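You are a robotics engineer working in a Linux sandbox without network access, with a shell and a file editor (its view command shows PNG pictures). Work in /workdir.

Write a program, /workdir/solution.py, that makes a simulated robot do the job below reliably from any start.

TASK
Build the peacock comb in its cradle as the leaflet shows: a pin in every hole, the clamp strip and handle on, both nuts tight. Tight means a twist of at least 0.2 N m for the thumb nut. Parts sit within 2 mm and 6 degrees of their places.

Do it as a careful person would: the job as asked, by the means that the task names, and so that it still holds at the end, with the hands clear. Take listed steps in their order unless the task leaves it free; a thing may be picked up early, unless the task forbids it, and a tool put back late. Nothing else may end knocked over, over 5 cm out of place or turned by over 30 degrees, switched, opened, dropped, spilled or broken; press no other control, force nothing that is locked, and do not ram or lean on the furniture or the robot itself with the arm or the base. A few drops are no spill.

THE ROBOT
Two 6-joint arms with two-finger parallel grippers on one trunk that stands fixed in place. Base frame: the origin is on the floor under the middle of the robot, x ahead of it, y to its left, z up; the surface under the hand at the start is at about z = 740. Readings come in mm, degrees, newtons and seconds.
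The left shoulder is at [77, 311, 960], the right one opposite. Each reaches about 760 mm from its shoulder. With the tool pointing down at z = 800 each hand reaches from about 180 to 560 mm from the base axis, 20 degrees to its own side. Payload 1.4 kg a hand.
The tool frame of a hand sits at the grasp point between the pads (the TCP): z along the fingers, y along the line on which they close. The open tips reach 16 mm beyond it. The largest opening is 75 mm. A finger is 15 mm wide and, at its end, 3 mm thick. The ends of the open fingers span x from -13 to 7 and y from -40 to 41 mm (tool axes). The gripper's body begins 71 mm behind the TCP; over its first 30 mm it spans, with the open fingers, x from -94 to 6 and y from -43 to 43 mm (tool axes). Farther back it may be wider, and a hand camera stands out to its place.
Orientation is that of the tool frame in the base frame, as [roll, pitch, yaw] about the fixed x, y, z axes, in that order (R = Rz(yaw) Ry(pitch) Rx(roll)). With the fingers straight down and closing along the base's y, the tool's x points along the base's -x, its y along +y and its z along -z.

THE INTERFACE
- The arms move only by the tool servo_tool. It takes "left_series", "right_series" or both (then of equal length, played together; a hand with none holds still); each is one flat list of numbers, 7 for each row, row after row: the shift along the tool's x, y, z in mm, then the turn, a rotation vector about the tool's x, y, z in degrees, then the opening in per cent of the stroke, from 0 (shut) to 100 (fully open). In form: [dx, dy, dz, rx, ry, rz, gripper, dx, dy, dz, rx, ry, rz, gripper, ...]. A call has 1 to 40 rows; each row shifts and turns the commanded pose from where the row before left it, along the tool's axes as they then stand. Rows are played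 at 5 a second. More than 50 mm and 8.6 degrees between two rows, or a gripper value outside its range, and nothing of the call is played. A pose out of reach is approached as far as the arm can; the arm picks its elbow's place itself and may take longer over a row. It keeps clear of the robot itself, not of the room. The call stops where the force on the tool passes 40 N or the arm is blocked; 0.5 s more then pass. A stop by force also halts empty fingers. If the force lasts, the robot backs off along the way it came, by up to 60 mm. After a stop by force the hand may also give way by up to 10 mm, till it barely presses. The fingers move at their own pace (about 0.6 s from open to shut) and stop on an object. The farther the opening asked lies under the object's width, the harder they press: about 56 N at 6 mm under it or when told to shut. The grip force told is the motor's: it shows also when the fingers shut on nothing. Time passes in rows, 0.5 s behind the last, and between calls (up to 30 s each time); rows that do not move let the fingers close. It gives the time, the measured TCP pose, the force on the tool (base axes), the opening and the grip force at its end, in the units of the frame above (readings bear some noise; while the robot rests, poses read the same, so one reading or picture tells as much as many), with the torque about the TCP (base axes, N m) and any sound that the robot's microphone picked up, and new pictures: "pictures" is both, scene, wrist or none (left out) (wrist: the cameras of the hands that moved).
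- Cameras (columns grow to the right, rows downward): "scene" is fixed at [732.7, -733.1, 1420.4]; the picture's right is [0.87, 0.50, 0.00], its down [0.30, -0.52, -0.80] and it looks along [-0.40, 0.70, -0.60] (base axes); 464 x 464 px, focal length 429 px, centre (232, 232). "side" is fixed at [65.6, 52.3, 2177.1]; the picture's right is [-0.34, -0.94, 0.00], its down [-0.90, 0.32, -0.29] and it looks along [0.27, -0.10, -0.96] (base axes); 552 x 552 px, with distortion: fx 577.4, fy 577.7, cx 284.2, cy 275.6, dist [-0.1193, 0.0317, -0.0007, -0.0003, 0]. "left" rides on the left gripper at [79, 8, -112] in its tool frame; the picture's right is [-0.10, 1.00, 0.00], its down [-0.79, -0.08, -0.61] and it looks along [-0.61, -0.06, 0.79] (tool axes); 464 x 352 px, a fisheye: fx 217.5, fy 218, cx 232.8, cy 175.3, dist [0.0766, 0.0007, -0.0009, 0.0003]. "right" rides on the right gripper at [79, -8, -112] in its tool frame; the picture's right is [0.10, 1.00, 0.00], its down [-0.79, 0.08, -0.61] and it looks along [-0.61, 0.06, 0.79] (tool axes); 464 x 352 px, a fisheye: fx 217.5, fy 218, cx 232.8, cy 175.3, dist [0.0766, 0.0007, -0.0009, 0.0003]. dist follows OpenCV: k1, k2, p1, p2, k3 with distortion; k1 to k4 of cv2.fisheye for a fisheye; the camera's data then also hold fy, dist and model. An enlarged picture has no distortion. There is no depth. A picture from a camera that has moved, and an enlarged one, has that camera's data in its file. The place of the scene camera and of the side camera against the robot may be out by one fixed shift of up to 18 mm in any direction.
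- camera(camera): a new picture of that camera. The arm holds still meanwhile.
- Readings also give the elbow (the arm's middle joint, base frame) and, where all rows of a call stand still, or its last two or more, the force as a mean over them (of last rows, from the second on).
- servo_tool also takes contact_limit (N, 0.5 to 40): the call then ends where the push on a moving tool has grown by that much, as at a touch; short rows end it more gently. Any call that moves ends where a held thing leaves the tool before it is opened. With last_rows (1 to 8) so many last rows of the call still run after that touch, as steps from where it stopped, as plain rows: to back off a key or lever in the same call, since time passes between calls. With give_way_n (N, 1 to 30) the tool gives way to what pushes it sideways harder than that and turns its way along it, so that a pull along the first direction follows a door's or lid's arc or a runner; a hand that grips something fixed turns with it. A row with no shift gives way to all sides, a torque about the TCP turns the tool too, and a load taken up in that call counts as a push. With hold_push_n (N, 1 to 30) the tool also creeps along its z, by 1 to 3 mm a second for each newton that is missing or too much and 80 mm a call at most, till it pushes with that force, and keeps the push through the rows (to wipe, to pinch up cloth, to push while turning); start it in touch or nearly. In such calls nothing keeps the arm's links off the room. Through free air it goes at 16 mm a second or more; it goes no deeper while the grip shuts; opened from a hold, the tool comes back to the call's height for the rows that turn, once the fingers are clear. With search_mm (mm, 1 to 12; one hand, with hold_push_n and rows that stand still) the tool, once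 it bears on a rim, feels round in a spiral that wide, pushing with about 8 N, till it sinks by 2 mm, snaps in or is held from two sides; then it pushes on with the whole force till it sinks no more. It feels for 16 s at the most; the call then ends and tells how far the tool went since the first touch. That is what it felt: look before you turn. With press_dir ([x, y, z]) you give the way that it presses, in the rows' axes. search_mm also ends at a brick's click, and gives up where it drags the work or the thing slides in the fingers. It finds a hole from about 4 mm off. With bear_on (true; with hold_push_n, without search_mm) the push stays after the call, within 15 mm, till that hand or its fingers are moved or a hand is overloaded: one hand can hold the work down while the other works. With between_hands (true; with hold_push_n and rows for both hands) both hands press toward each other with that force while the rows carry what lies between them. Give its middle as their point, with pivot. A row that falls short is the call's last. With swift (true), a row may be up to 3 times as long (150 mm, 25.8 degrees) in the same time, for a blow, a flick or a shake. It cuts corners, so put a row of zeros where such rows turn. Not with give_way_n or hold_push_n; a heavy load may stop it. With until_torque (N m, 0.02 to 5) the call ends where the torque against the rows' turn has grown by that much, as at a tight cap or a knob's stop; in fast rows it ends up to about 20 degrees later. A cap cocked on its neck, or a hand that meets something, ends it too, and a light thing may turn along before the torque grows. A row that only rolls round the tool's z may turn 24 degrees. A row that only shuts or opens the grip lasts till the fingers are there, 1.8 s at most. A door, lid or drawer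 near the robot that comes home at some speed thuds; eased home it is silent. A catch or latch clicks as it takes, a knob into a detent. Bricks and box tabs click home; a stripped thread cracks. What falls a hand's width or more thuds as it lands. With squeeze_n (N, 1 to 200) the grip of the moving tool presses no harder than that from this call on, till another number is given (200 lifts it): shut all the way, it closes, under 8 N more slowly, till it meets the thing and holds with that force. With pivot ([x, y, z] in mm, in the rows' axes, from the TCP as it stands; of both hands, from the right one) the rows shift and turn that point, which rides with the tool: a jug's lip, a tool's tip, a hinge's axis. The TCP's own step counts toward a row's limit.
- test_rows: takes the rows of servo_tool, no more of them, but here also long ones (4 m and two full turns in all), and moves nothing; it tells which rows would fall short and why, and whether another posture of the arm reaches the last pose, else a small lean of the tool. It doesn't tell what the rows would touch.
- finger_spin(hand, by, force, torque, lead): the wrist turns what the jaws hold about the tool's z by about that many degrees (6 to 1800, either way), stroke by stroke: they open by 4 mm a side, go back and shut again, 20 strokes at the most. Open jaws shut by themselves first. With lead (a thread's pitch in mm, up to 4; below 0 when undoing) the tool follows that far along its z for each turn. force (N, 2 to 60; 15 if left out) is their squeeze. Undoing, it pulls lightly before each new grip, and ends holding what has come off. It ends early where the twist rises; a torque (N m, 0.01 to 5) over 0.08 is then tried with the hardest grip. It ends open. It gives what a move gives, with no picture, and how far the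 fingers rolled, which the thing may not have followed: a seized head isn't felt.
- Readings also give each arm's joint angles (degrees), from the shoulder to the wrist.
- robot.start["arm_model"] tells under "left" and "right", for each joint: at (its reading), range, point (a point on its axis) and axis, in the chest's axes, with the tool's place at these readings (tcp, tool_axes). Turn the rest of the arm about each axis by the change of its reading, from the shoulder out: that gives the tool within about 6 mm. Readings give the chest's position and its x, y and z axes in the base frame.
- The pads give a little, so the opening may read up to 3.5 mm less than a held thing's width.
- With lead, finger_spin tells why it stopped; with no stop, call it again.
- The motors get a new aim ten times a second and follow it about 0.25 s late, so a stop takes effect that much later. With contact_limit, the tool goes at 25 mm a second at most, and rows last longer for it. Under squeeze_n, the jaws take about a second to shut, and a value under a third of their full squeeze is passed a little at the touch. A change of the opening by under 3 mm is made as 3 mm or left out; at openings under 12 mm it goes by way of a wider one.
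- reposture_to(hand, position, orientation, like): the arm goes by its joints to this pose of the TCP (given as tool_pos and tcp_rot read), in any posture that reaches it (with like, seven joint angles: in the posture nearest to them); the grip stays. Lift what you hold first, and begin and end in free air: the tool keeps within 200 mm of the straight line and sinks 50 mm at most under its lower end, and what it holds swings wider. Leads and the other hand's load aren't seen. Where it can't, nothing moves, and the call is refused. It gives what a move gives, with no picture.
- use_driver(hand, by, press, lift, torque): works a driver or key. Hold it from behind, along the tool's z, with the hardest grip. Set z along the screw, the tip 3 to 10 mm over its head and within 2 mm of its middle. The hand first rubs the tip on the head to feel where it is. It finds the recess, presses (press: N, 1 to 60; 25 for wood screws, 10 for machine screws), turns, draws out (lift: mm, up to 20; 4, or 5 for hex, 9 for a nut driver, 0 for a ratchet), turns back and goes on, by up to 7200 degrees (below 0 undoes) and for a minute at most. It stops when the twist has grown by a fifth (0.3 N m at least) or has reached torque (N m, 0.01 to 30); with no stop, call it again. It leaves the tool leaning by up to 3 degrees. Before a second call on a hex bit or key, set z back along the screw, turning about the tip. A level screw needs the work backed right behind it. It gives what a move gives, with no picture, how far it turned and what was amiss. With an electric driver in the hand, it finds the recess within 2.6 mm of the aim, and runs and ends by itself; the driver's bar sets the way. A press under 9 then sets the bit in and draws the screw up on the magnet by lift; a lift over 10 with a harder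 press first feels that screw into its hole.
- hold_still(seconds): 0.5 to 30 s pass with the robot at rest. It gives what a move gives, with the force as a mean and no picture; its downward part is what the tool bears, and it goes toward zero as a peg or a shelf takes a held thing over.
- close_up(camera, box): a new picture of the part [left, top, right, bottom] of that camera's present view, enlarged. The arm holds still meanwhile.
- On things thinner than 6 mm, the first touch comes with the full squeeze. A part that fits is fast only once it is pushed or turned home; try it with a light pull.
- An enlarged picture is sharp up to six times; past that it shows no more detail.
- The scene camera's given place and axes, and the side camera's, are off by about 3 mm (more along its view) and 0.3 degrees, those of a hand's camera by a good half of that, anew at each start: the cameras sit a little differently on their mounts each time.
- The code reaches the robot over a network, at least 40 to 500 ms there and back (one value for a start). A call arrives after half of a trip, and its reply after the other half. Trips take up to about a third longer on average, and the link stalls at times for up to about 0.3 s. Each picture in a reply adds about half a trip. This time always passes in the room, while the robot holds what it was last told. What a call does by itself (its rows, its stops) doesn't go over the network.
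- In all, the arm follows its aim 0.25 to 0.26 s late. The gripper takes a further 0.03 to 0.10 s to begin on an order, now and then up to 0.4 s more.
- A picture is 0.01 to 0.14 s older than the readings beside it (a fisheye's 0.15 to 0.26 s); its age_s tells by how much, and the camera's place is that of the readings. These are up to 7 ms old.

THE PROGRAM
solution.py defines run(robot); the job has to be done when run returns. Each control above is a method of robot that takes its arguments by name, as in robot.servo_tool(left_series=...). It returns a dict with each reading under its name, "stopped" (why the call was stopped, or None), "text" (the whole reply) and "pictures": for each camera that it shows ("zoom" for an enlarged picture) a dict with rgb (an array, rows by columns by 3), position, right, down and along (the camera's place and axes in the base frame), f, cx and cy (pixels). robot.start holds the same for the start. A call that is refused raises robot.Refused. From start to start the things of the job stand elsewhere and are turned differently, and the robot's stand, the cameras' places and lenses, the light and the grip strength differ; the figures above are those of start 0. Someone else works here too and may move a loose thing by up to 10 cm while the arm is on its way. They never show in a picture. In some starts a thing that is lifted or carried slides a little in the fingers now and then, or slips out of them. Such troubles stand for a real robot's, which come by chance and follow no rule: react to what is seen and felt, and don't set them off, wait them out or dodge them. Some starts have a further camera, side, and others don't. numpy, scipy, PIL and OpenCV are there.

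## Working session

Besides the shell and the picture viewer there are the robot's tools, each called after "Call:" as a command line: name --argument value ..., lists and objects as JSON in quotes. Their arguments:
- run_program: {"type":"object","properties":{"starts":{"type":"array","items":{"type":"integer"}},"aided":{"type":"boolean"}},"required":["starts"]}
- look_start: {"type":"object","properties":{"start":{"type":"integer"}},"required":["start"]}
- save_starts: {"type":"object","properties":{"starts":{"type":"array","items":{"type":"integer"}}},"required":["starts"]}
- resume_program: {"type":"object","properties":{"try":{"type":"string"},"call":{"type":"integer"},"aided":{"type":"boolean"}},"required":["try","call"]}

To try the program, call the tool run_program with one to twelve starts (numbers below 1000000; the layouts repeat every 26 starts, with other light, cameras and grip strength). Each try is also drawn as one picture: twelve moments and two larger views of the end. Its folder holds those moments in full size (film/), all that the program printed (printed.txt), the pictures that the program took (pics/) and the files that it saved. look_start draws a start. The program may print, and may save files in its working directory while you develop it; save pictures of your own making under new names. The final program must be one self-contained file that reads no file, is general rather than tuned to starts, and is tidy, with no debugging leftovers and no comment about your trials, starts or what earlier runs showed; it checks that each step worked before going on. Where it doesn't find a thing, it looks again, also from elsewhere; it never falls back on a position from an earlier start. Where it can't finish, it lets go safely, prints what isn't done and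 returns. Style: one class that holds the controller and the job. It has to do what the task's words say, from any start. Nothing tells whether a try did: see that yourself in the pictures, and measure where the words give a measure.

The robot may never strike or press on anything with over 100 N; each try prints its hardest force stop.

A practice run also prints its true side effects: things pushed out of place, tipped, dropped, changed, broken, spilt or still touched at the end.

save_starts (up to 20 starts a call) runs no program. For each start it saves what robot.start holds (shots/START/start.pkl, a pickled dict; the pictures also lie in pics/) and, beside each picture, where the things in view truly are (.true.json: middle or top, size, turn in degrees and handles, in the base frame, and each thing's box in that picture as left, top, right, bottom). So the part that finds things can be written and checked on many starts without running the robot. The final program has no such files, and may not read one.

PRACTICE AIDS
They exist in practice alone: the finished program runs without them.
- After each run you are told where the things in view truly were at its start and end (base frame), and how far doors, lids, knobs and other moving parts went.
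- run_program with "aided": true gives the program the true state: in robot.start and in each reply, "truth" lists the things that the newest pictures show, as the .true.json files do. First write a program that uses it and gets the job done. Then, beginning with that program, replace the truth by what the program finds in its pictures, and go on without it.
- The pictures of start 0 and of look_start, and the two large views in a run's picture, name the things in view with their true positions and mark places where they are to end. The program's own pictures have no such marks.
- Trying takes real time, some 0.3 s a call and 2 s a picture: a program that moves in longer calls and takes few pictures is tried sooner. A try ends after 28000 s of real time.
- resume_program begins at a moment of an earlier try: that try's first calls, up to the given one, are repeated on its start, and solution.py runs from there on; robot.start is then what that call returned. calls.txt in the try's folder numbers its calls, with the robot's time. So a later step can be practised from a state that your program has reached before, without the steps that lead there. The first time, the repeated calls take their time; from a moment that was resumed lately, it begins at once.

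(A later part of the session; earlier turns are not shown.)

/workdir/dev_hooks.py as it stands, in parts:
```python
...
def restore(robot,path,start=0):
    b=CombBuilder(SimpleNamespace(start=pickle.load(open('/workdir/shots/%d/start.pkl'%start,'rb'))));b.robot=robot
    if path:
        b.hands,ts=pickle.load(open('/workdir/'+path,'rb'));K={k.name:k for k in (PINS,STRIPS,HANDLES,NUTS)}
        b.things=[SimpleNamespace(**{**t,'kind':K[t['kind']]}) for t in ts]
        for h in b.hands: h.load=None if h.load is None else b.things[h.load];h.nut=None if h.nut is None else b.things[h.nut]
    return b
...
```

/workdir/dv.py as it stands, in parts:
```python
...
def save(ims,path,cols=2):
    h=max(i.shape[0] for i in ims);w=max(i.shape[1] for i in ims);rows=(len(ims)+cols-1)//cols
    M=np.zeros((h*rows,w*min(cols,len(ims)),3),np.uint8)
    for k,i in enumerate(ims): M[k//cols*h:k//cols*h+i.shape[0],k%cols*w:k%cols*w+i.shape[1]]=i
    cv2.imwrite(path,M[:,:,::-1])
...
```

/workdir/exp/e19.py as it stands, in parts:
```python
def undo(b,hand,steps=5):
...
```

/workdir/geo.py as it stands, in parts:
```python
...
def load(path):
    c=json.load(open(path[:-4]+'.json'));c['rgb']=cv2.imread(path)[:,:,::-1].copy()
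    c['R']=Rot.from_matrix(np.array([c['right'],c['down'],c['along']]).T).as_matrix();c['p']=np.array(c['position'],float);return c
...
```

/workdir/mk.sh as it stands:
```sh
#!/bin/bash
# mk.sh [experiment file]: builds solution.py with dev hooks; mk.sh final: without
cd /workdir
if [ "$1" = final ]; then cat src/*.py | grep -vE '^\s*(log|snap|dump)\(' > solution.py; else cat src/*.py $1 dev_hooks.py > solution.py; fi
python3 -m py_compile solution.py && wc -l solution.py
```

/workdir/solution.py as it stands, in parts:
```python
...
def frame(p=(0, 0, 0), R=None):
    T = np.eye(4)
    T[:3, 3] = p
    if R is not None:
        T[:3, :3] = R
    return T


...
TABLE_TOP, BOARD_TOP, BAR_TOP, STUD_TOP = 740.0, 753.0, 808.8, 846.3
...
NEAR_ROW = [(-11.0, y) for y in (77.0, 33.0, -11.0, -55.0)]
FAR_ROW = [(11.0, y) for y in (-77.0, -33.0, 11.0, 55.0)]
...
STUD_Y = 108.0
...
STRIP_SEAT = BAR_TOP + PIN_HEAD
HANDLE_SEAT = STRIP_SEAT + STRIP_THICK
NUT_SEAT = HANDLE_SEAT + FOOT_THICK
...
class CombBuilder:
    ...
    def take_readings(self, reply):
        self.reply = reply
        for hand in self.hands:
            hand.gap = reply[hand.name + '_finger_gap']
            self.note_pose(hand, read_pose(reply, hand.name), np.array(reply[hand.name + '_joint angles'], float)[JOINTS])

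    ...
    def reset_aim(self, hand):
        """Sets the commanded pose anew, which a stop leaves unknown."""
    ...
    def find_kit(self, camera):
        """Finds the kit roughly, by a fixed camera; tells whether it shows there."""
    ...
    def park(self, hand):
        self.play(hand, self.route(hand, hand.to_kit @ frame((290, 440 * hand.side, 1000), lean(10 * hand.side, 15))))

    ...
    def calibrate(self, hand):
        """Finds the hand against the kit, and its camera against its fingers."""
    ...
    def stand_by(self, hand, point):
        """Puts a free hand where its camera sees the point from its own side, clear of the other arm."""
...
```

View /workdir/runs/055_start225/film.png

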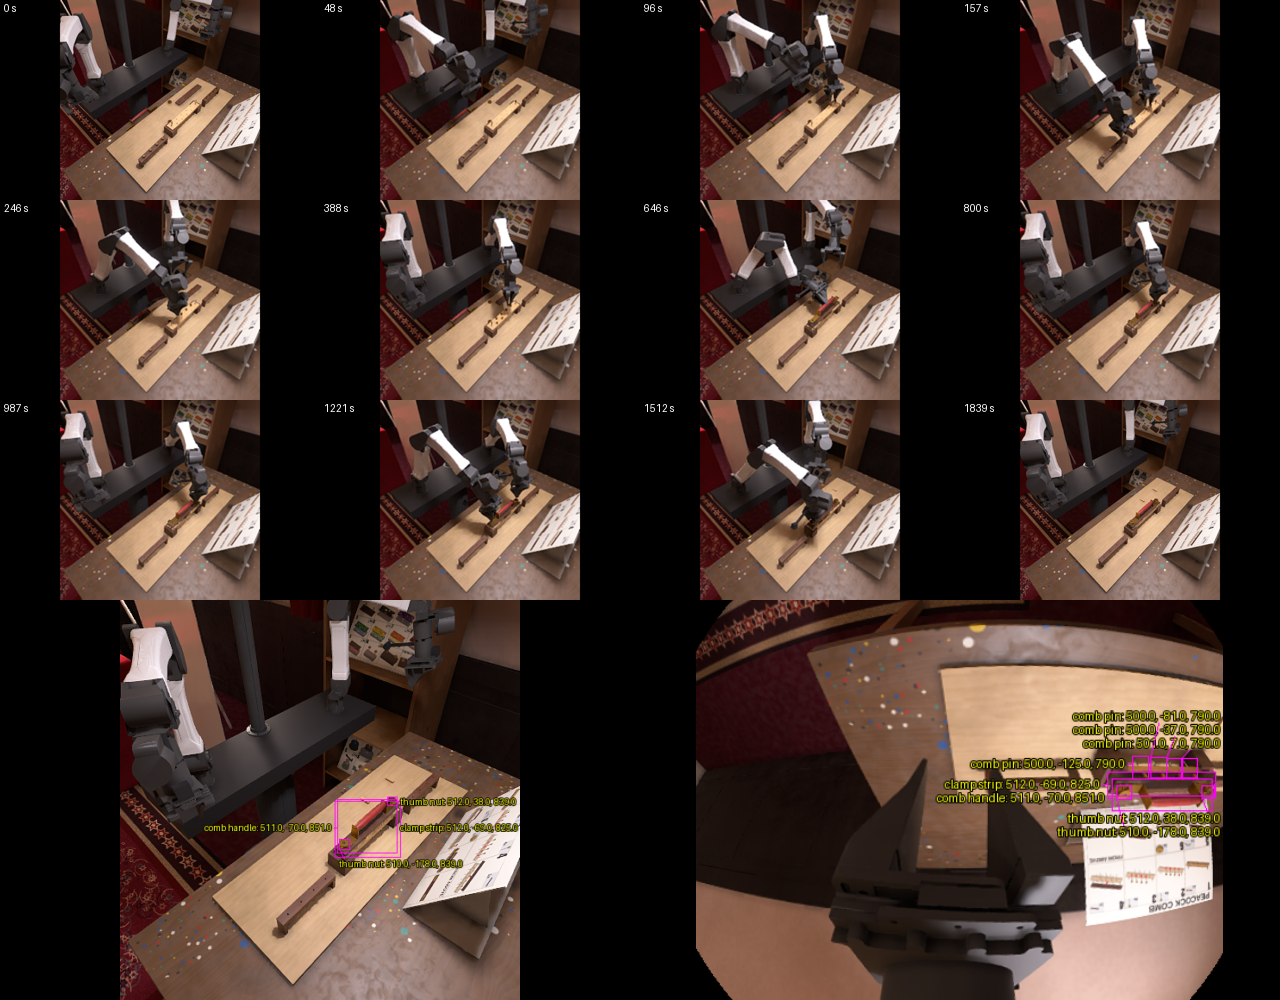

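```bash
cd /workdir; ls runs/055_start225 runs/055_start225/film; ls runs/055_start225/pics | tail -12; ls runs/055_start225/pics | wc -l; for d in runs/055_start*; do echo $d; cat $d/printed.txt; done; tail -5 runs/055_start225/calls.txt | cut -c1-300
```

```text
runs/055_start225:
calls.txt
film
film.png
pics
printed.txt
solution.py

runs/055_start225/film:
00_0s.png
01_48s.png
02_96s.png
03_157s.png
04_246s.png
05_388s.png
06_646s.png
07_800s.png
08_987s.png
09_1221s.png
10_1512s.png
11_1839s.png
936_left.json
936_left.png
937_right.json
937_right.png
938_right.json
938_right.png
939_zoom.json
939_zoom.png
947_right.json
947_right.png
949_right.json
949_right.png
862
runs/055_start204
The comb is built and both nuts are tight.
runs/055_start206
The comb is built and both nuts are tight.
runs/055_start209
The comb is built and both nuts are tight.
runs/055_start211
The comb is built and both nuts are tight.
runs/055_start212
The comb is built and both nuts are tight.
runs/055_start217
The comb is built and both nuts are tight.
runs/055_start218
The comb is built and both nuts are tight.
runs/055_start220
The comb is built and both nuts are tight.
runs/055_start225
The comb is built and both nuts are tight.
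runs/055_start229
The comb is built and both nuts are tight.
880 1823.0 s servo_tool
881 1824.4 s servo_tool
882 1826.8 s servo_tool
883 1832.8 s servo_tool
884 1838.6 s servo_tool
```

```bash
cd /workdir && awk '$2>380 && $2<520' runs/055_start225/calls.txt | cut -c1-60 | sed -n '1p;$p'; python3 - <<'E'
from PIL import Image, ImageDraw
import glob,os,re
d='runs/055_start225/'
fs=sorted(glob.glob(d+'pics/*.png'))
def num(f): return int(os.path.basename(f).split('_')[0])
sel=[f for f in fs if 245<=num(f)<=345 and 'zoom' in f]
print(len(sel))
sel=sel[::max(1,len(sel)//20)][:20]
W=Image.new('RGB',(5*300,4*300))
for i,f in enumerate(sel):
    im=Image.open(f).convert('RGB'); im.thumbnail((300,300)); ImageDraw.Draw(im).text((3,3),os.path.basename(f),fill=(255,255,0))
    W.paste(im,(i%5*300,i//5*300))
W.save('tmp/chk225.png')
a=Image.open(d+'film/11_1839s.png'); print(a.size)
E
```

```text
210 383.6 s servo_tool
288 517.1 s close_up
42
(640, 400)
```

View /workdir/tmp/chk225.png

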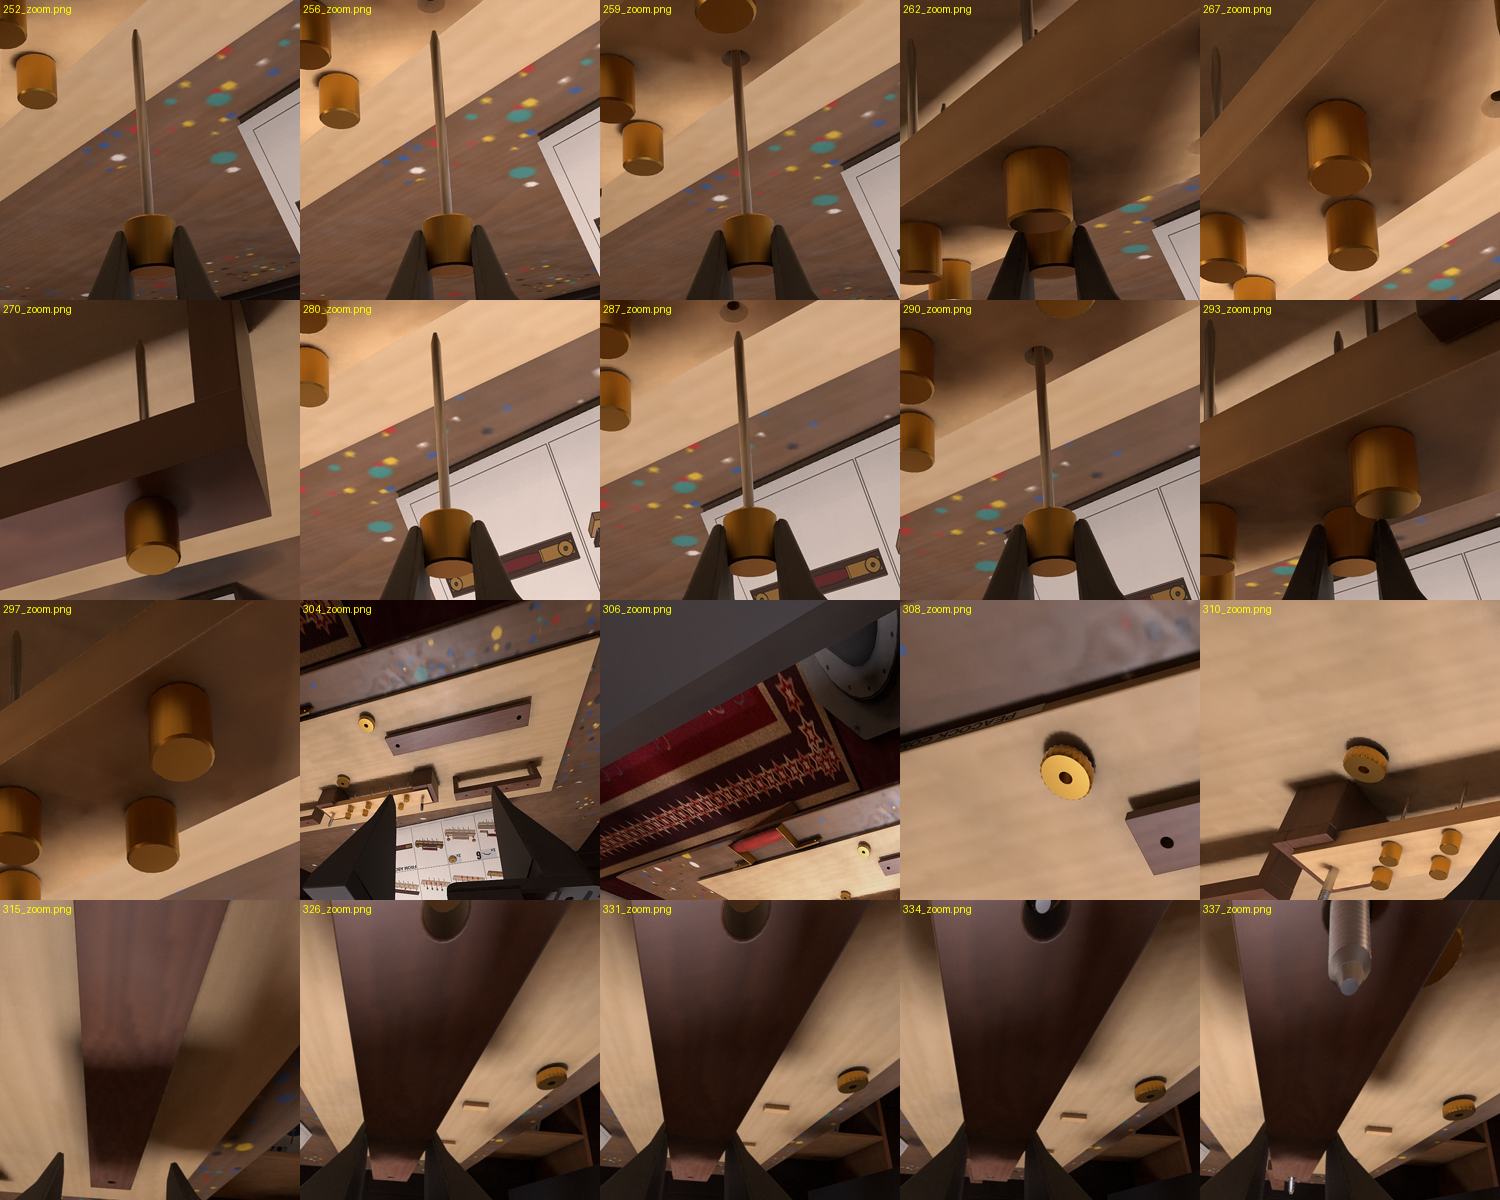

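```bash
cd /workdir && ls runs/055_start225/pics | grep -E '^(29[5-9]|30[0-5]).*png'; python3 - <<'E'
from PIL import Image
d='runs/055_start225/pics/'
a=Image.open(d+'304_zoom.png').convert('RGB'); print(a.size)
w,h=a.size
a.crop((0,int(h*.52),int(w*.55),int(h*.82))).resize((1200,int(1200*.3/.55)),Image.LANCZOS).save('tmp/chk225b.png')
E
head -c 600 runs/055_start225/calls.txt; for d in runs/055_start*; do echo $d $(grep -c reposture $d/calls.txt); done
```

```text
296_left.png
297_zoom.png
298_zoom.png
302_left.png
303_right.png
304_zoom.png
305_zoom.png
(464, 464)
1 2.7 s servo_tool
2 5.5 s servo_tool
3 5.9 s camera
4 14.4 s servo_tool
5 19.5 s servo_tool
6 20.7 s close_up
7 21.1 s close_up
8 26.6 s servo_tool
9 32.0 s servo_tool
10 39.0 s servo_tool
11 42.5 s servo_tool
12 43.0 s close_up
13 43.4 s close_up
14 47.8 s servo_tool
15 54.2 s servo_tool
16 54.7 s close_up
17 56.5 s servo_tool
18 58.5 s servo_tool
19 58.9 s close_up
20 61.1 s servo_tool
21 62.5 s servo_tool
22 62.8 s camera
23 66.2 s servo_tool
24 70.5 s servo_tool
25 73.8 s servo_tool
26 74.3 s close_up
27 74.8 s close_up
28 76.8 s servo_tool
29 78.4 s servo_tool
30 80.0 s servo_tool
31 80.runs/055_start204 0
runs/055_start206 0
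runs/055_start209 0
runs/055_start211 0
runs/055_start212 0
runs/055_start217 0
runs/055_start218 0
runs/055_start220 1
runs/055_start225 2
runs/055_start229 1
```

View /workdir/tmp/chk225b.png

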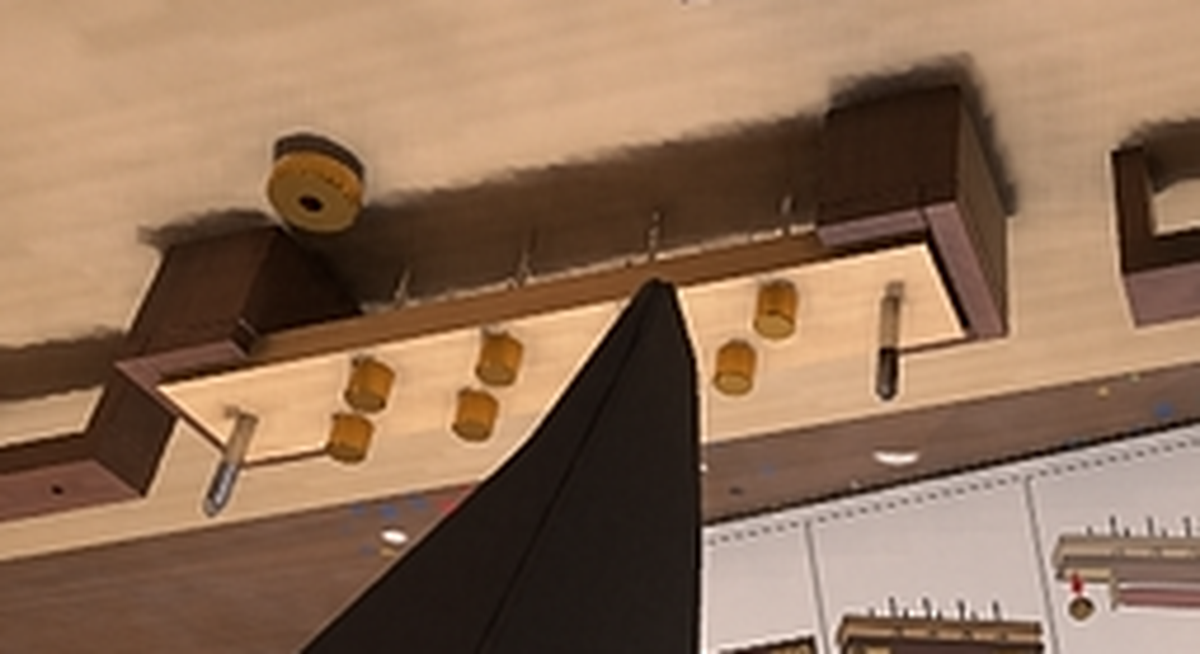

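View /workdir/runs/055_start204/film.png

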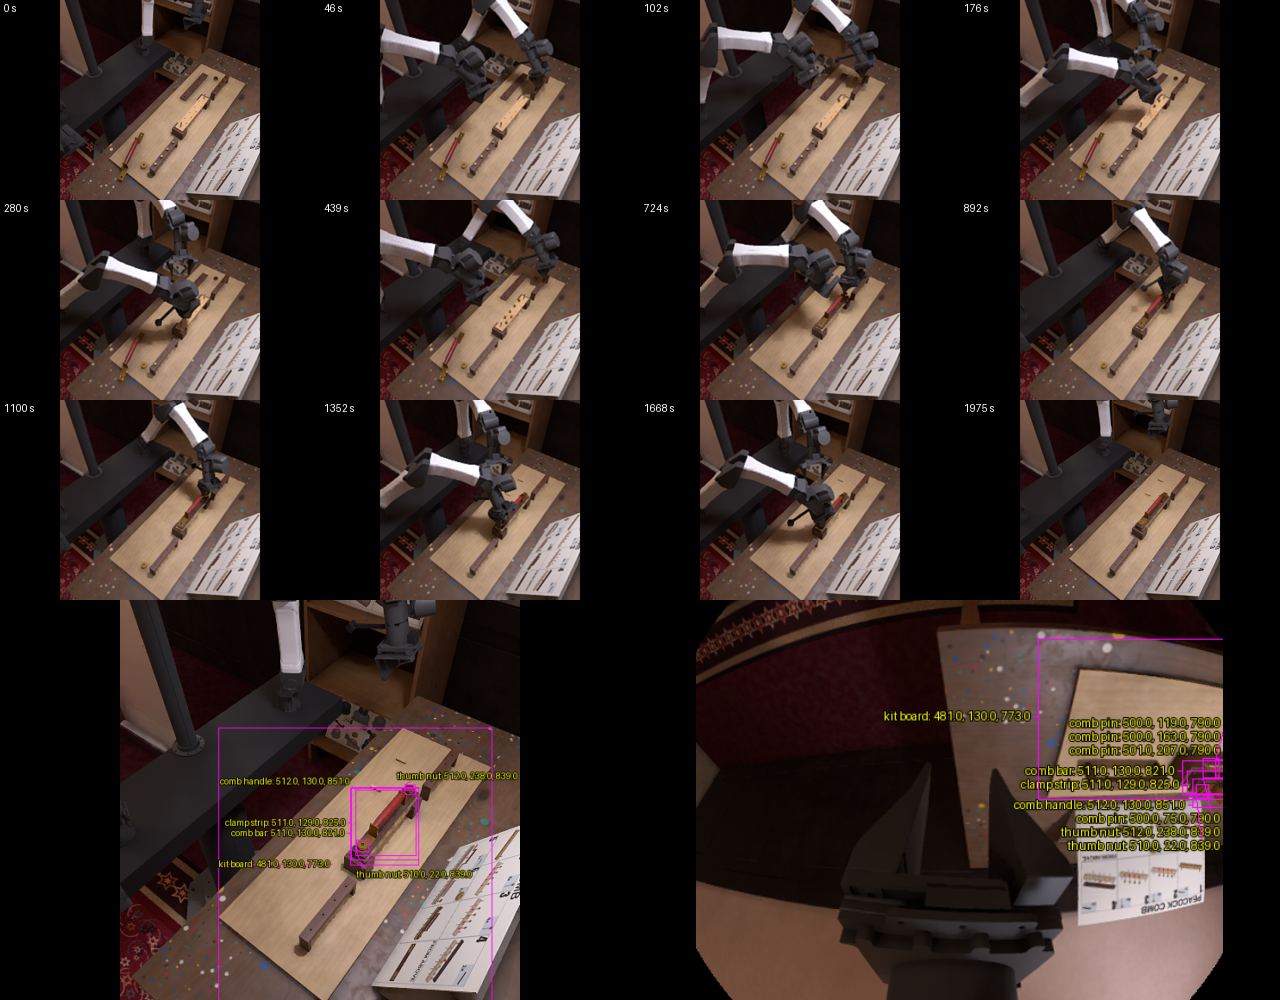

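```bash
cd /workdir && cat dev_hooks.py; ls exp | tail -8; cat runs/055_start225/pics/303_right.json; python3 - <<'E'
from PIL import Image
d='runs/055_start225/pics/'
W=Image.new('RGB',(1392,1056))
W.paste(Image.open(d+'303_right.png').convert('RGB').resize((1392,1056),Image.LANCZOS),(0,0))
W.save('tmp/chk225c.png')
E
```

```text
# ================= dev hooks
import pickle,time,traceback
np.set_printoptions(precision=2,suppress=True,linewidth=220)
_T0=time.time();_LOG=open('dev.txt','w');_DATA=[]
def log(*a): print(*a,file=_LOG,flush=True)
def _draw(view,things,others=(),s=2,sp=3.0):
    im=cv2.resize(view.rgb.astype(np.uint8),None,fx=s,fy=s,interpolation=cv2.INTER_CUBIC)
    for i,(b,T) in enumerate(things):
        l=outline(view,b,T,[*others,*[t for j,t in enumerate(things) if j!=i],*getattr(view,'hidden',())],sp)
        for u,sg in zip(project(view,l.points),l.sign):
            cv2.circle(im,tuple(int(round(x)) for x in ((u+.5)*s-.5)*4),3,(0,255,0) if sg else (0,255,255),-1,cv2.LINE_AA,2)
    return im
_N=[0]
def snap(tag,views,things,others=(),s=1.25):
    if not views: return
    ims=[_draw(v,things,others,s=s,sp=5.0) for v in views];h=max(i.shape[0] for i in ims)
    im=np.concatenate([np.pad(i,((0,h-i.shape[0]),(0,0),(0,0))) for i in ims],1)
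    _N[0]+=1;cv2.imwrite('v%03d_%s.jpg'%(_N[0],tag.replace(' ','_')),im[:,:,::-1]);log('   snap',_N[0],tag)
_TRUTH=[];_LAST={};_NAMES=('comb pin','clamp strip','comb handle','thumb nut')
class _Counter:
    def __init__(s,r): s._r=r;s.n=0
    def __getattr__(s,k):
        v=getattr(s._r,k)
        if k in('start','Refused') or not callable(v): return v
        def f(*a,**kw):
            s.n+=1;r=v(*a,**kw)
            extra=[l for l in r.get('text','').split('\n') if l and not l.startswith(('time_s','left_','right_','chest','left joints','right joints','stops so far'))]
            if r.get('stopped') or (extra and k not in('camera','close_up')): log('  !! call',s.n,k,r.get('stopped'),extra)
            for t in (r.get('truth') or {}).get('things',[]) if isinstance(r.get('truth'),dict) else r.get('truth') or []:
                if t['name'] in _TRUTH and k!='close_up': log('      TRUE',t['name'],t['centre'],t['yaw'],t['tilt'],t['foot_top_z'],{k:v for k,v in t.items() if k not in('name','centre','yaw','tilt','foot_top_z','size','box')})
            tr=r.get('truth')
            if tr and k!='close_up':
                tr=tr.get('things',[]) if isinstance(tr,dict) else tr;_DATA.append(dict(kind='truth',n=s.n,things=tr))
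                for t in tr:
                    old=_LAST.get(t['name'],[])
                    if t['name'] in _NAMES and old and min(np.linalg.norm(np.array(t['centre'])-o) for o in old)>12 and t['centre'][2]<785: log('      MOVED',t['name'],t['centre'],t['yaw'],t['tilt'])
                    _LAST.setdefault(t['name'],[]).append(np.array(t['centre']))
            return r
        return f
_play=CombBuilder.play
def _p(self,hand,path=(),*a,**k):
    q0=hand.q;T0=self.pose(hand);want=true_pose(hand,path[-1],hand.slack)[0] if len(path) else T0
    r=_play(self,hand,path,*a,**k);T=self.pose(hand);n=hand.name
    log('#%d'%self.robot.n,n[0],'t%.0f'%self.reply['time_s'],'rows',len(path),'at',T[:3,3].round(1),'err',between(want,T,want[:3,3]).round(1),'dq',(path[-1]-q0).round(1) if len(path) else '','F',self.reply[n+'_ft_force'],self.reply[n+'_moment'],'gap',hand.gap,self.reply[n+'_grasp_force'])
    _DATA.append(dict(kind='play',h=n,q0=q0,path=np.array(path),q=hand.q,cmd=inverse(hand.chain,hand.aim,hand.q)[0],free=k.get('free',True),tau=torques(hand.chain,hand.q),drag=hand.drag.copy(),n=self.robot.n))
    return r
CombBuilder.play=_p
_pv=CombBuilder.place_view
def _v(self,hand,picture,*a,**k):
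    v=_pv(self,hand,picture,*a,**k);v.n=self.robot.n;v.hand=hand.name;return v
CombBuilder.place_view=_v
_fit=fit
_BODIES=dict(KIT=KIT,PIN=PIN,STRIP=STRIP,HANDLE=HANDLE,NUT=NUT,DESK=DESK)
def _name(b): return next((k for k,v in _BODIES.items() if v is b),None)
def fit(views,body,T,cov,pivot=None,others=(),*a,**k):
    r=_fit(views,body,T,cov,pivot,others,*a,**k)
    if _name(body) not in (None,'KIT'):
        _DATA.append(dict(kind='fit',body=_name(body),T=T,cov=cov,pivot=pivot,others=[(_name(b),P) for b,P in others],pose=r.pose,found=r.found,snap=_N[0]+1,
            views=[dict(n=getattr(v,'n',None),hand=getattr(v,'hand',None),pose=v.pose,hidden=[(abs(b.solids[0].points[:,1]).min()*2,P) for b,P in v.hidden]) for v in views]))
    return r
def dump(b):
    hs=[SimpleNamespace(**{**vars(h),'view':None,'load':None if h.load is None else [t is h.load for t in b.things].index(True),'nut':None if h.nut is None else [t is h.nut for t in b.things].index(True)}) for h in b.hands]
    pickle.dump((hs,[{**vars(t),'kind':t.kind.name} for t in b.things]),open('state_%d.pkl'%b.robot.n,'wb'));log('STATE',b.robot.n,'cpu %.0f real %.0f'%(time.process_time(),time.time()-_T0))
def restore(robot,path,start=0):
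    b=CombBuilder(SimpleNamespace(start=pickle.load(open('/workdir/shots/%d/start.pkl'%start,'rb'))));b.robot=robot
    if path:
        b.hands,ts=pickle.load(open('/workdir/'+path,'rb'));K={k.name:k for k in (PINS,STRIPS,HANDLES,NUTS)}
        b.things=[SimpleNamespace(**{**t,'kind':K[t['kind']]}) for t in ts]
        for h in b.hands: h.load=None if h.load is None else b.things[h.load];h.nut=None if h.nut is None else b.things[h.nut]
    return b
_run=run
def run(robot):
    try: _run(_Counter(robot))
    except Exception: log(traceback.format_exc());print(traceback.format_exc()[-800:])
    pickle.dump(_DATA,open('log.pkl','wb'))
e22.py
e3.py
e4.py
e5.py
e6.py
e7.py
e8.py
e9.py
{"position": [224.1, -284.6, 1088.9], "right": [-0.2671, 0.9602, -0.0818], "down": [0.5747, 0.2268, 0.7864], "along": [0.7736, 0.1631, -0.6124], "f": 217.5, "cx": 232.8, "cy": 175.3, "fy": 218.0, "dist": [0.0766, 0.0007, -0.0009, 0.0003], "model": "fisheye", "age_s": 0.213}
```

View /workdir/tmp/chk225c.png

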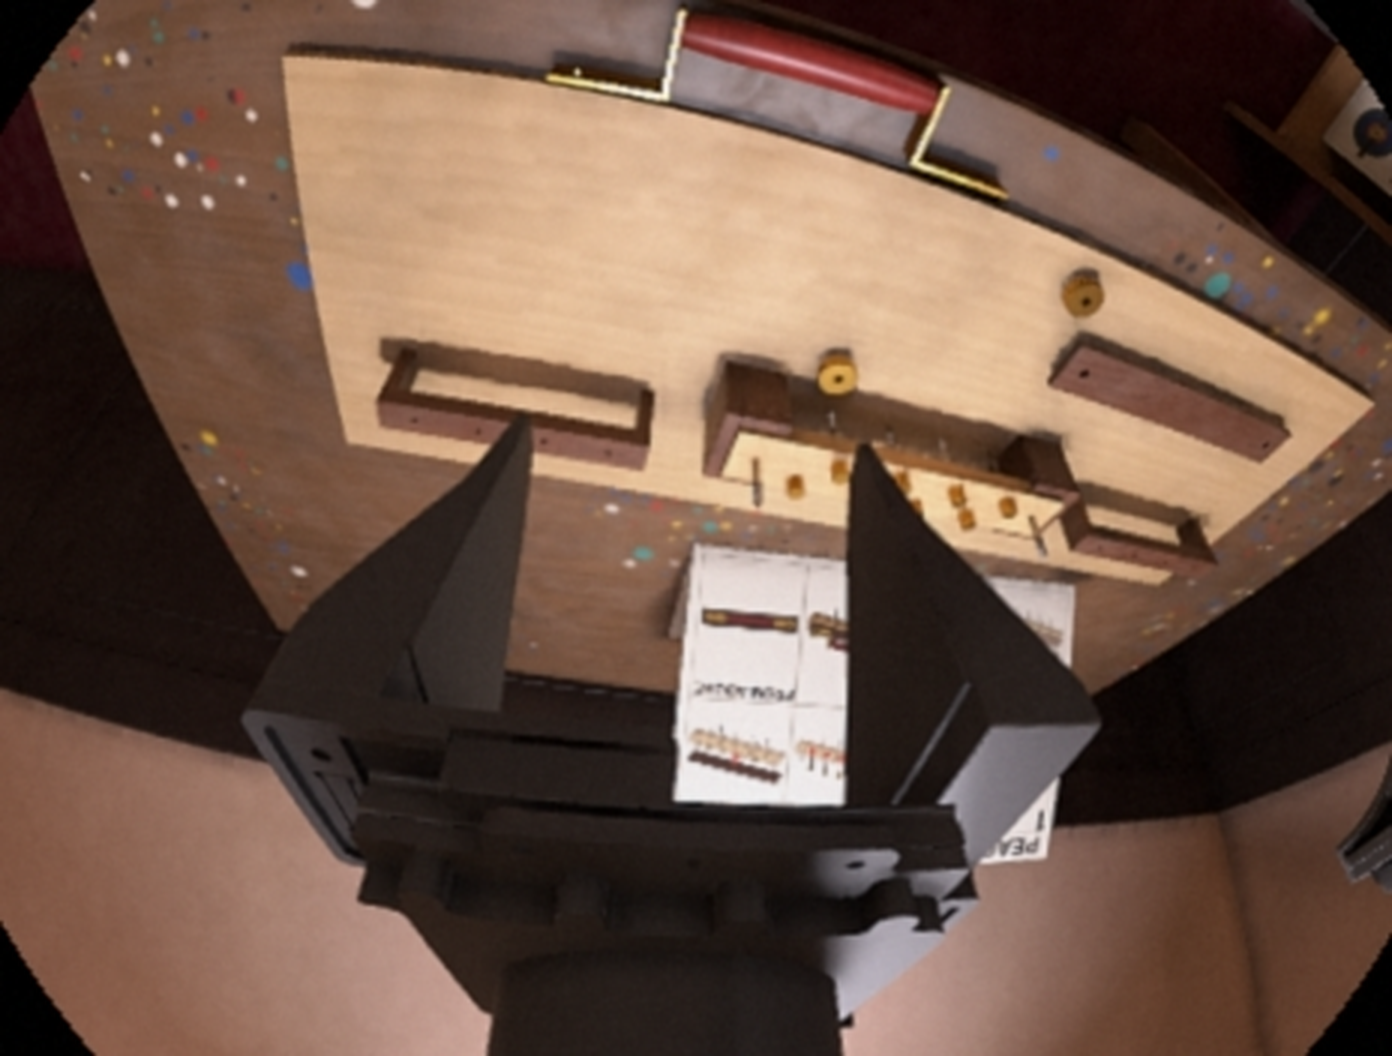

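```bash
cd /workdir && grep -l -i undo exp/*.py; cat exp/e22.py | head -50; python3 - <<'E'
import glob,os,json,numpy as np
for d in sorted(glob.glob('runs/055_start*')):
    fs=sorted(glob.glob(d+'/pics/*.json'),key=lambda f:int(os.path.basename(f).split('_')[0]))
    ev=[]
    for f in fs:
        n,k=os.path.basename(f)[:-5].split('_');n=int(n)
        if k in('left','right'): ev.append((n,k,np.array(json.load(open(f))['position'])))
    s=[a[0] for a,b in zip(ev,ev[1:]) if a[1]=='left' and b[1]=='right' and b[0]==a[0]+1 and n>0 and a[2][2]>1000 and b[2][2]>1000 and a[0]>20 and abs(a[2][2]-b[2][2])<40]
    print(d,s)
E
```

```text
exp/e19.py

class Held(Exception): pass
def _ins(self,hand,goal): raise Held()
def shove(b,t,x0,y,x1):
    for hand, side in product(b.hands, (1, -1)):
        R = lean(0, 62) @ spin(-Z * 90 * side)
        poses = [frame(np.array([r,y,BOARD_TOP+h]) - R @ (0, side * STROKE / 2, 16), R) for r,h in ((x0-45,16),(x0-20,8),(x1-13,8))]
        if all(b.strain(hand, T) < 5 and b.room(hand, T, STROKE, t) > 4 for T in poses):
            b.travel(hand, poses[0], STROKE, True)
            for T in poses[1:] + poses[1::-1]: b.play(hand, b.line(hand, T, 6), picture=True)
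            return
    print('no shove')
def run(robot):
    _TRUTH.append('thumb nut');CombBuilder.insert=_ins
    b=restore(robot,'runs/048_start48/state_305.pkl',22);b.take_readings(robot.hold_still(seconds=0.5))
    for t in b.things: t.opening=t.kind.openings[0]
    goal=frame((0,STUD_Y,THREAD_TOP));t=b.nearest(NUTS,goal);b.things=[o for o in b.things if o is t or o.kind is not NUTS or setattr(o,'loose',False) or True]
    for x,y in SPOTS+[(None,None)]:
        t.misses=[];n0=robot.n
        for h in b.hands: h.troubles=[]
        try: b.mount(t,goal)
        except Held: print('held after',robot.n-n0)
        except Unfinished as e: print('FAIL',e);break
        if x is None: break
        h=next(h for h in b.hands if h.load);log('SPOT',x,y);print('spot',x,y)
        x0=min(x,-32) if x<55 else x
        cost,P=b.easiest(h,t,[(0,frame((x0,y,754),R)) for R in NUTS.turns],inv(h.grip),60.0)
        if P is None and y<0:
            b.lay_down(h,b.easiest(h,t,[(0,frame((-105,-130,754),R)) for R in NUTS.turns],inv(h.grip),60.0)[1]);b.survey(t,goal,0);hs=b.hands
            w=b.plan(t,t.pose,NUTS.grips,[(0,frame((x0,y,754),R)) for R in NUTS.turns]);b.take(t,w);h,P=w.hand,w.goal
        if P is None: print('cannot lay');P=b.easiest(h,t,[(0,frame((-105,180,754),R)) for R in NUTS.turns],inv(h.grip),60.0)[1];x0=x
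        b.lay_down(h,P)
        if x0!=x: shove(b,t,x0,y,x)
    b.recover(goal)
    for h in b.hands: b.park(h)
SPOTS=[(6,240),(20,202),(40,-260),(10,-322),(54,-205),(-45,44),(-40,-20),(30,-225)]
runs/055_start204 [357]
runs/055_start206 [279]
runs/055_start209 [275, 347, 575]
runs/055_start211 [291]
runs/055_start212 [289, 405, 415]
runs/055_start217 [272, 371]
runs/055_start218 [288]
runs/055_start220 [282, 388]
runs/055_start225 [302]
runs/055_start229 [280, 403, 430]
```

```bash
cd /workdir && cat exp/e19.py; python3 - <<'E'
from PIL import Image, ImageDraw
import glob,os
def num(f): return int(os.path.basename(f).split('_')[0])
def sheet(items,out):
    W=Image.new('RGB',(7*260,len(items)*230))
    for r,(s,n) in enumerate(items):
        fs=sorted(glob.glob(f'runs/055_start{s}/pics/*.png'),key=num)
        sel=[f for f in fs if num(f)<n][-6:]+[f for f in fs if num(f)>n+1][:1]
        for i,f in enumerate(sel):
            im=Image.open(f).convert('RGB'); im.thumbnail((260,230)); ImageDraw.Draw(im).text((3,3),f'{s} '+os.path.basename(f),fill=(0,255,0))
            W.paste(im,(i*260,r*230))
    W.save(out)
sheet([(209,347),(209,575),(212,405),(212,415)],'tmp/ex1.png')
sheet([(217,371),(220,388),(229,403),(229,430)],'tmp/ex2.png')
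E
```

```text
def undo(b,hand,steps=5):
    nut=hand.nut;holds=b.sweep(hand,nut)[::-1][2:]
    nut.pose=frame((0,STUD_Y*hand.side,nut.pose[2,3]))
    G=frame(nut.pose[:3,3])@holds[0]
    b.travel(hand,frame(Z*25)@G,NUT_CLEAR,True);b.play(hand,b.line(hand,G,5),picture=True)
    b.measure([hand],nut,spread((0.5,0.5,0.4),0.5));nut.pose=frame(nut.pose[:3,3])
    b.close_on(hand,frame(nut.pose[:3,3])@holds[0],NUTS.width)
    start=b.pose(hand);axis=at(start,PAD);step=NUT_STEP*np.array([0,0,2/360,0,0,1]);out=[]
    for k in range(steps):
        b.play(hand,b.through(hand,[nudge(step*(k+1),axis)@start]),free=False)
        out.append(round(100*b.reply[hand.name+'_moment'][2]))
    log('UNDO',hand.name,out,'idle %.2f'%np.median(nut.idle));print('undo',hand.name,out,'idle %.2f'%np.median(nut.idle))
    b.back_off(hand,NUT_CLEAR)
def run(robot):
    b=CombBuilder(robot);b.build()
    for h in b.hands[::-1]: undo(b,h,5)
    for h in b.hands: b.park(h)
```

View /workdir/tmp/ex1.png

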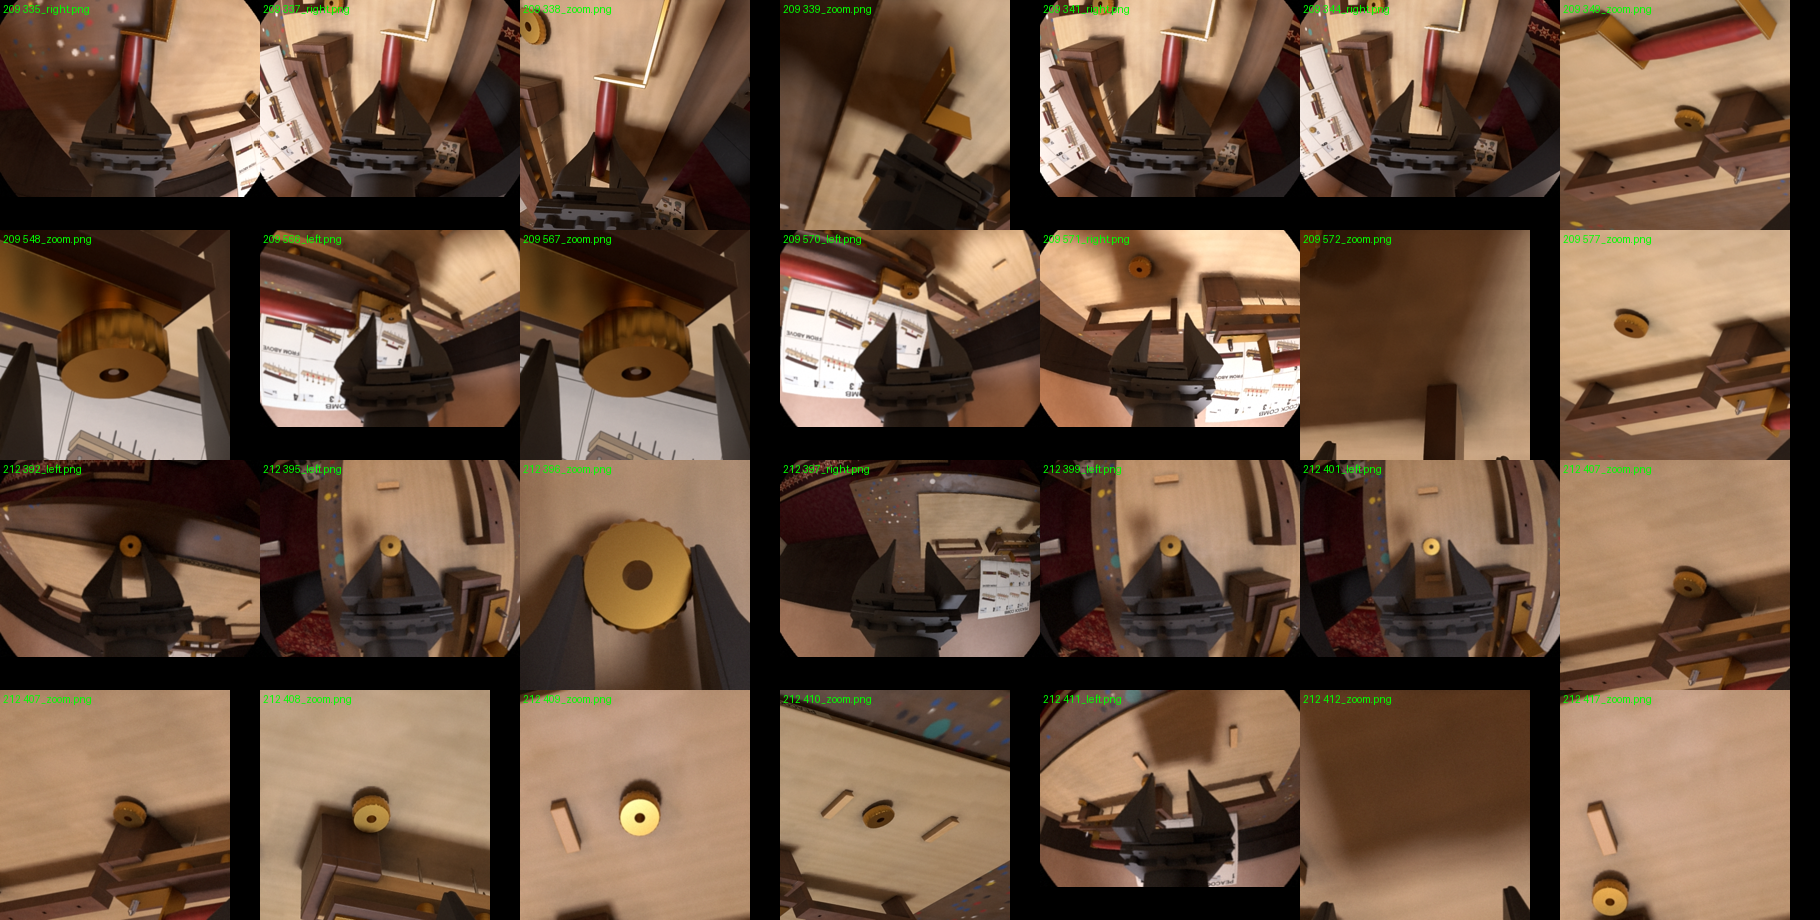

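View /workdir/tmp/ex2.png

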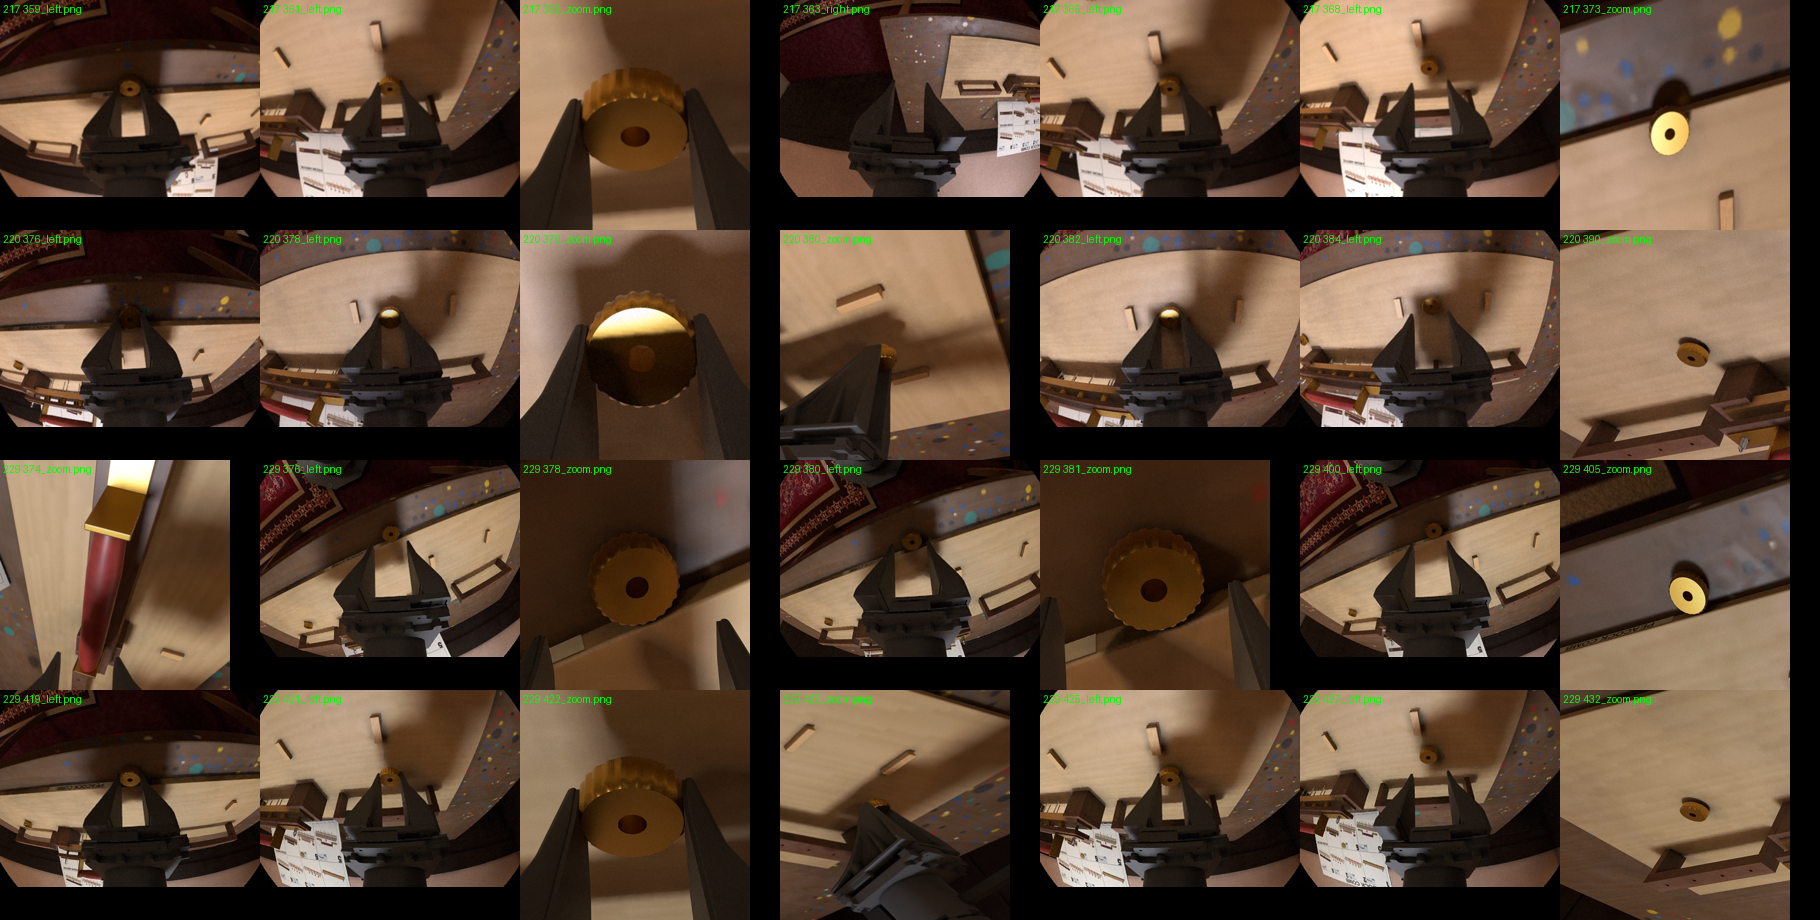

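Call:
save_starts --starts '[204,206,209,211,212,217,218,220,225,229]'

```text
shots/204: start.pkl, pics/000_scene.true.json, pics/000_right.true.json, pics/000_left.true.json, pics/000_side.true.json
shots/206: start.pkl, pics/000_scene.true.json, pics/000_right.true.json, pics/000_left.true.json, pics/000_side.true.json
shots/209: start.pkl, pics/000_scene.true.json, pics/000_right.true.json, pics/000_left.true.json, pics/000_side.true.json
shots/211: start.pkl, pics/000_scene.true.json, pics/000_right.true.json, pics/000_left.true.json, pics/000_side.true.json
shots/212: start.pkl, pics/000_scene.true.json, pics/000_right.true.json, pics/000_left.true.json, pics/000_side.true.json
shots/217: start.pkl, pics/000_scene.true.json, pics/000_right.true.json, pics/000_left.true.json, pics/000_side.true.json
shots/218: start.pkl, pics/000_scene.true.json, pics/000_right.true.json, pics/000_left.true.json, pics/000_side.true.json
shots/220: start.pkl, pics/000_scene.true.json, pics/000_right.true.json, pics/000_left.true.json, pics/000_side.true.json
shots/225: start.pkl, pics/000_scene.true.json, pics/000_right.true.json, pics/000_left.true.json, pics/000_side.true.json
shots/229: start.pkl, pics/000_scene.true.json, pics/000_right.true.json, pics/000_left.true.json, pics/000_side.true.json
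```

```bash
cd /workdir && cmp solution.py old/final_055.py && python3 - <<'E'
import glob
ends={}
for d in sorted(glob.glob('runs/055_start*')):
    l=open(d+'/calls.txt').read().strip().split('\n')[-1].split()
    ends[int(d.split('start')[1])]=float(l[1]); print(d,l)
src=open('exp/e19.py').read().split('def run(robot)')[0].replace(",'idle %.2f'%np.median(nut.idle)","")
src+=f'''ENDS={ends}
def run(robot):
    s=min(ENDS,key=lambda k:abs(ENDS[k]-robot.start['time_s']));print('start',s)
    b=restore(robot,None,s);b.take_readings(robot.hold_still(seconds=0.5))
    poses=[frame(Z*STRIP_SEAT),frame(Z*HANDLE_SEAT),frame((0,STUD_Y,NUT_SEAT)),frame((0,-STUD_Y,NUT_SEAT))]+[frame((*h,BAR_TOP)) for h in NEAR_ROW+FAR_ROW]
    for t,P in zip(b.things,poses): t.pose=P;t.loose=False
    for h,t in zip(b.hands,b.things[2:4]): h.nut=t;h.astray=True;b.reset_aim(h)
    b.find_kit('scene')
    for h in b.hands: b.calibrate(h);b.stand_by(h,Z*HANDLE_SEAT)
    for h in b.hands[::-1]: undo(b,h,7)
    for h in b.hands: b.park(h)
'''
open('exp/e23.py','w').write(src)
E
./mk.sh exp/e23.py
```

```text
runs/055_start204 ['957', '1975.0', 's', 'servo_tool']
runs/055_start206 ['780', '1493.7', 's', 'servo_tool']
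runs/055_start209 ['804', '1635.0', 's', 'servo_tool']
runs/055_start211 ['803', '1535.3', 's', 'servo_tool']
runs/055_start212 ['819', '1590.4', 's', 'servo_tool']
runs/055_start217 ['803', '1791.9', 's', 'servo_tool']
runs/055_start218 ['793', '1886.8', 's', 'servo_tool']
runs/055_start220 ['818', '1549.8', 's', 'servo_tool']
runs/055_start225 ['884', '1838.6', 's', 'servo_tool']
runs/055_start229 ['841', '1657.8', 's', 'servo_tool']
1721 solution.py
```

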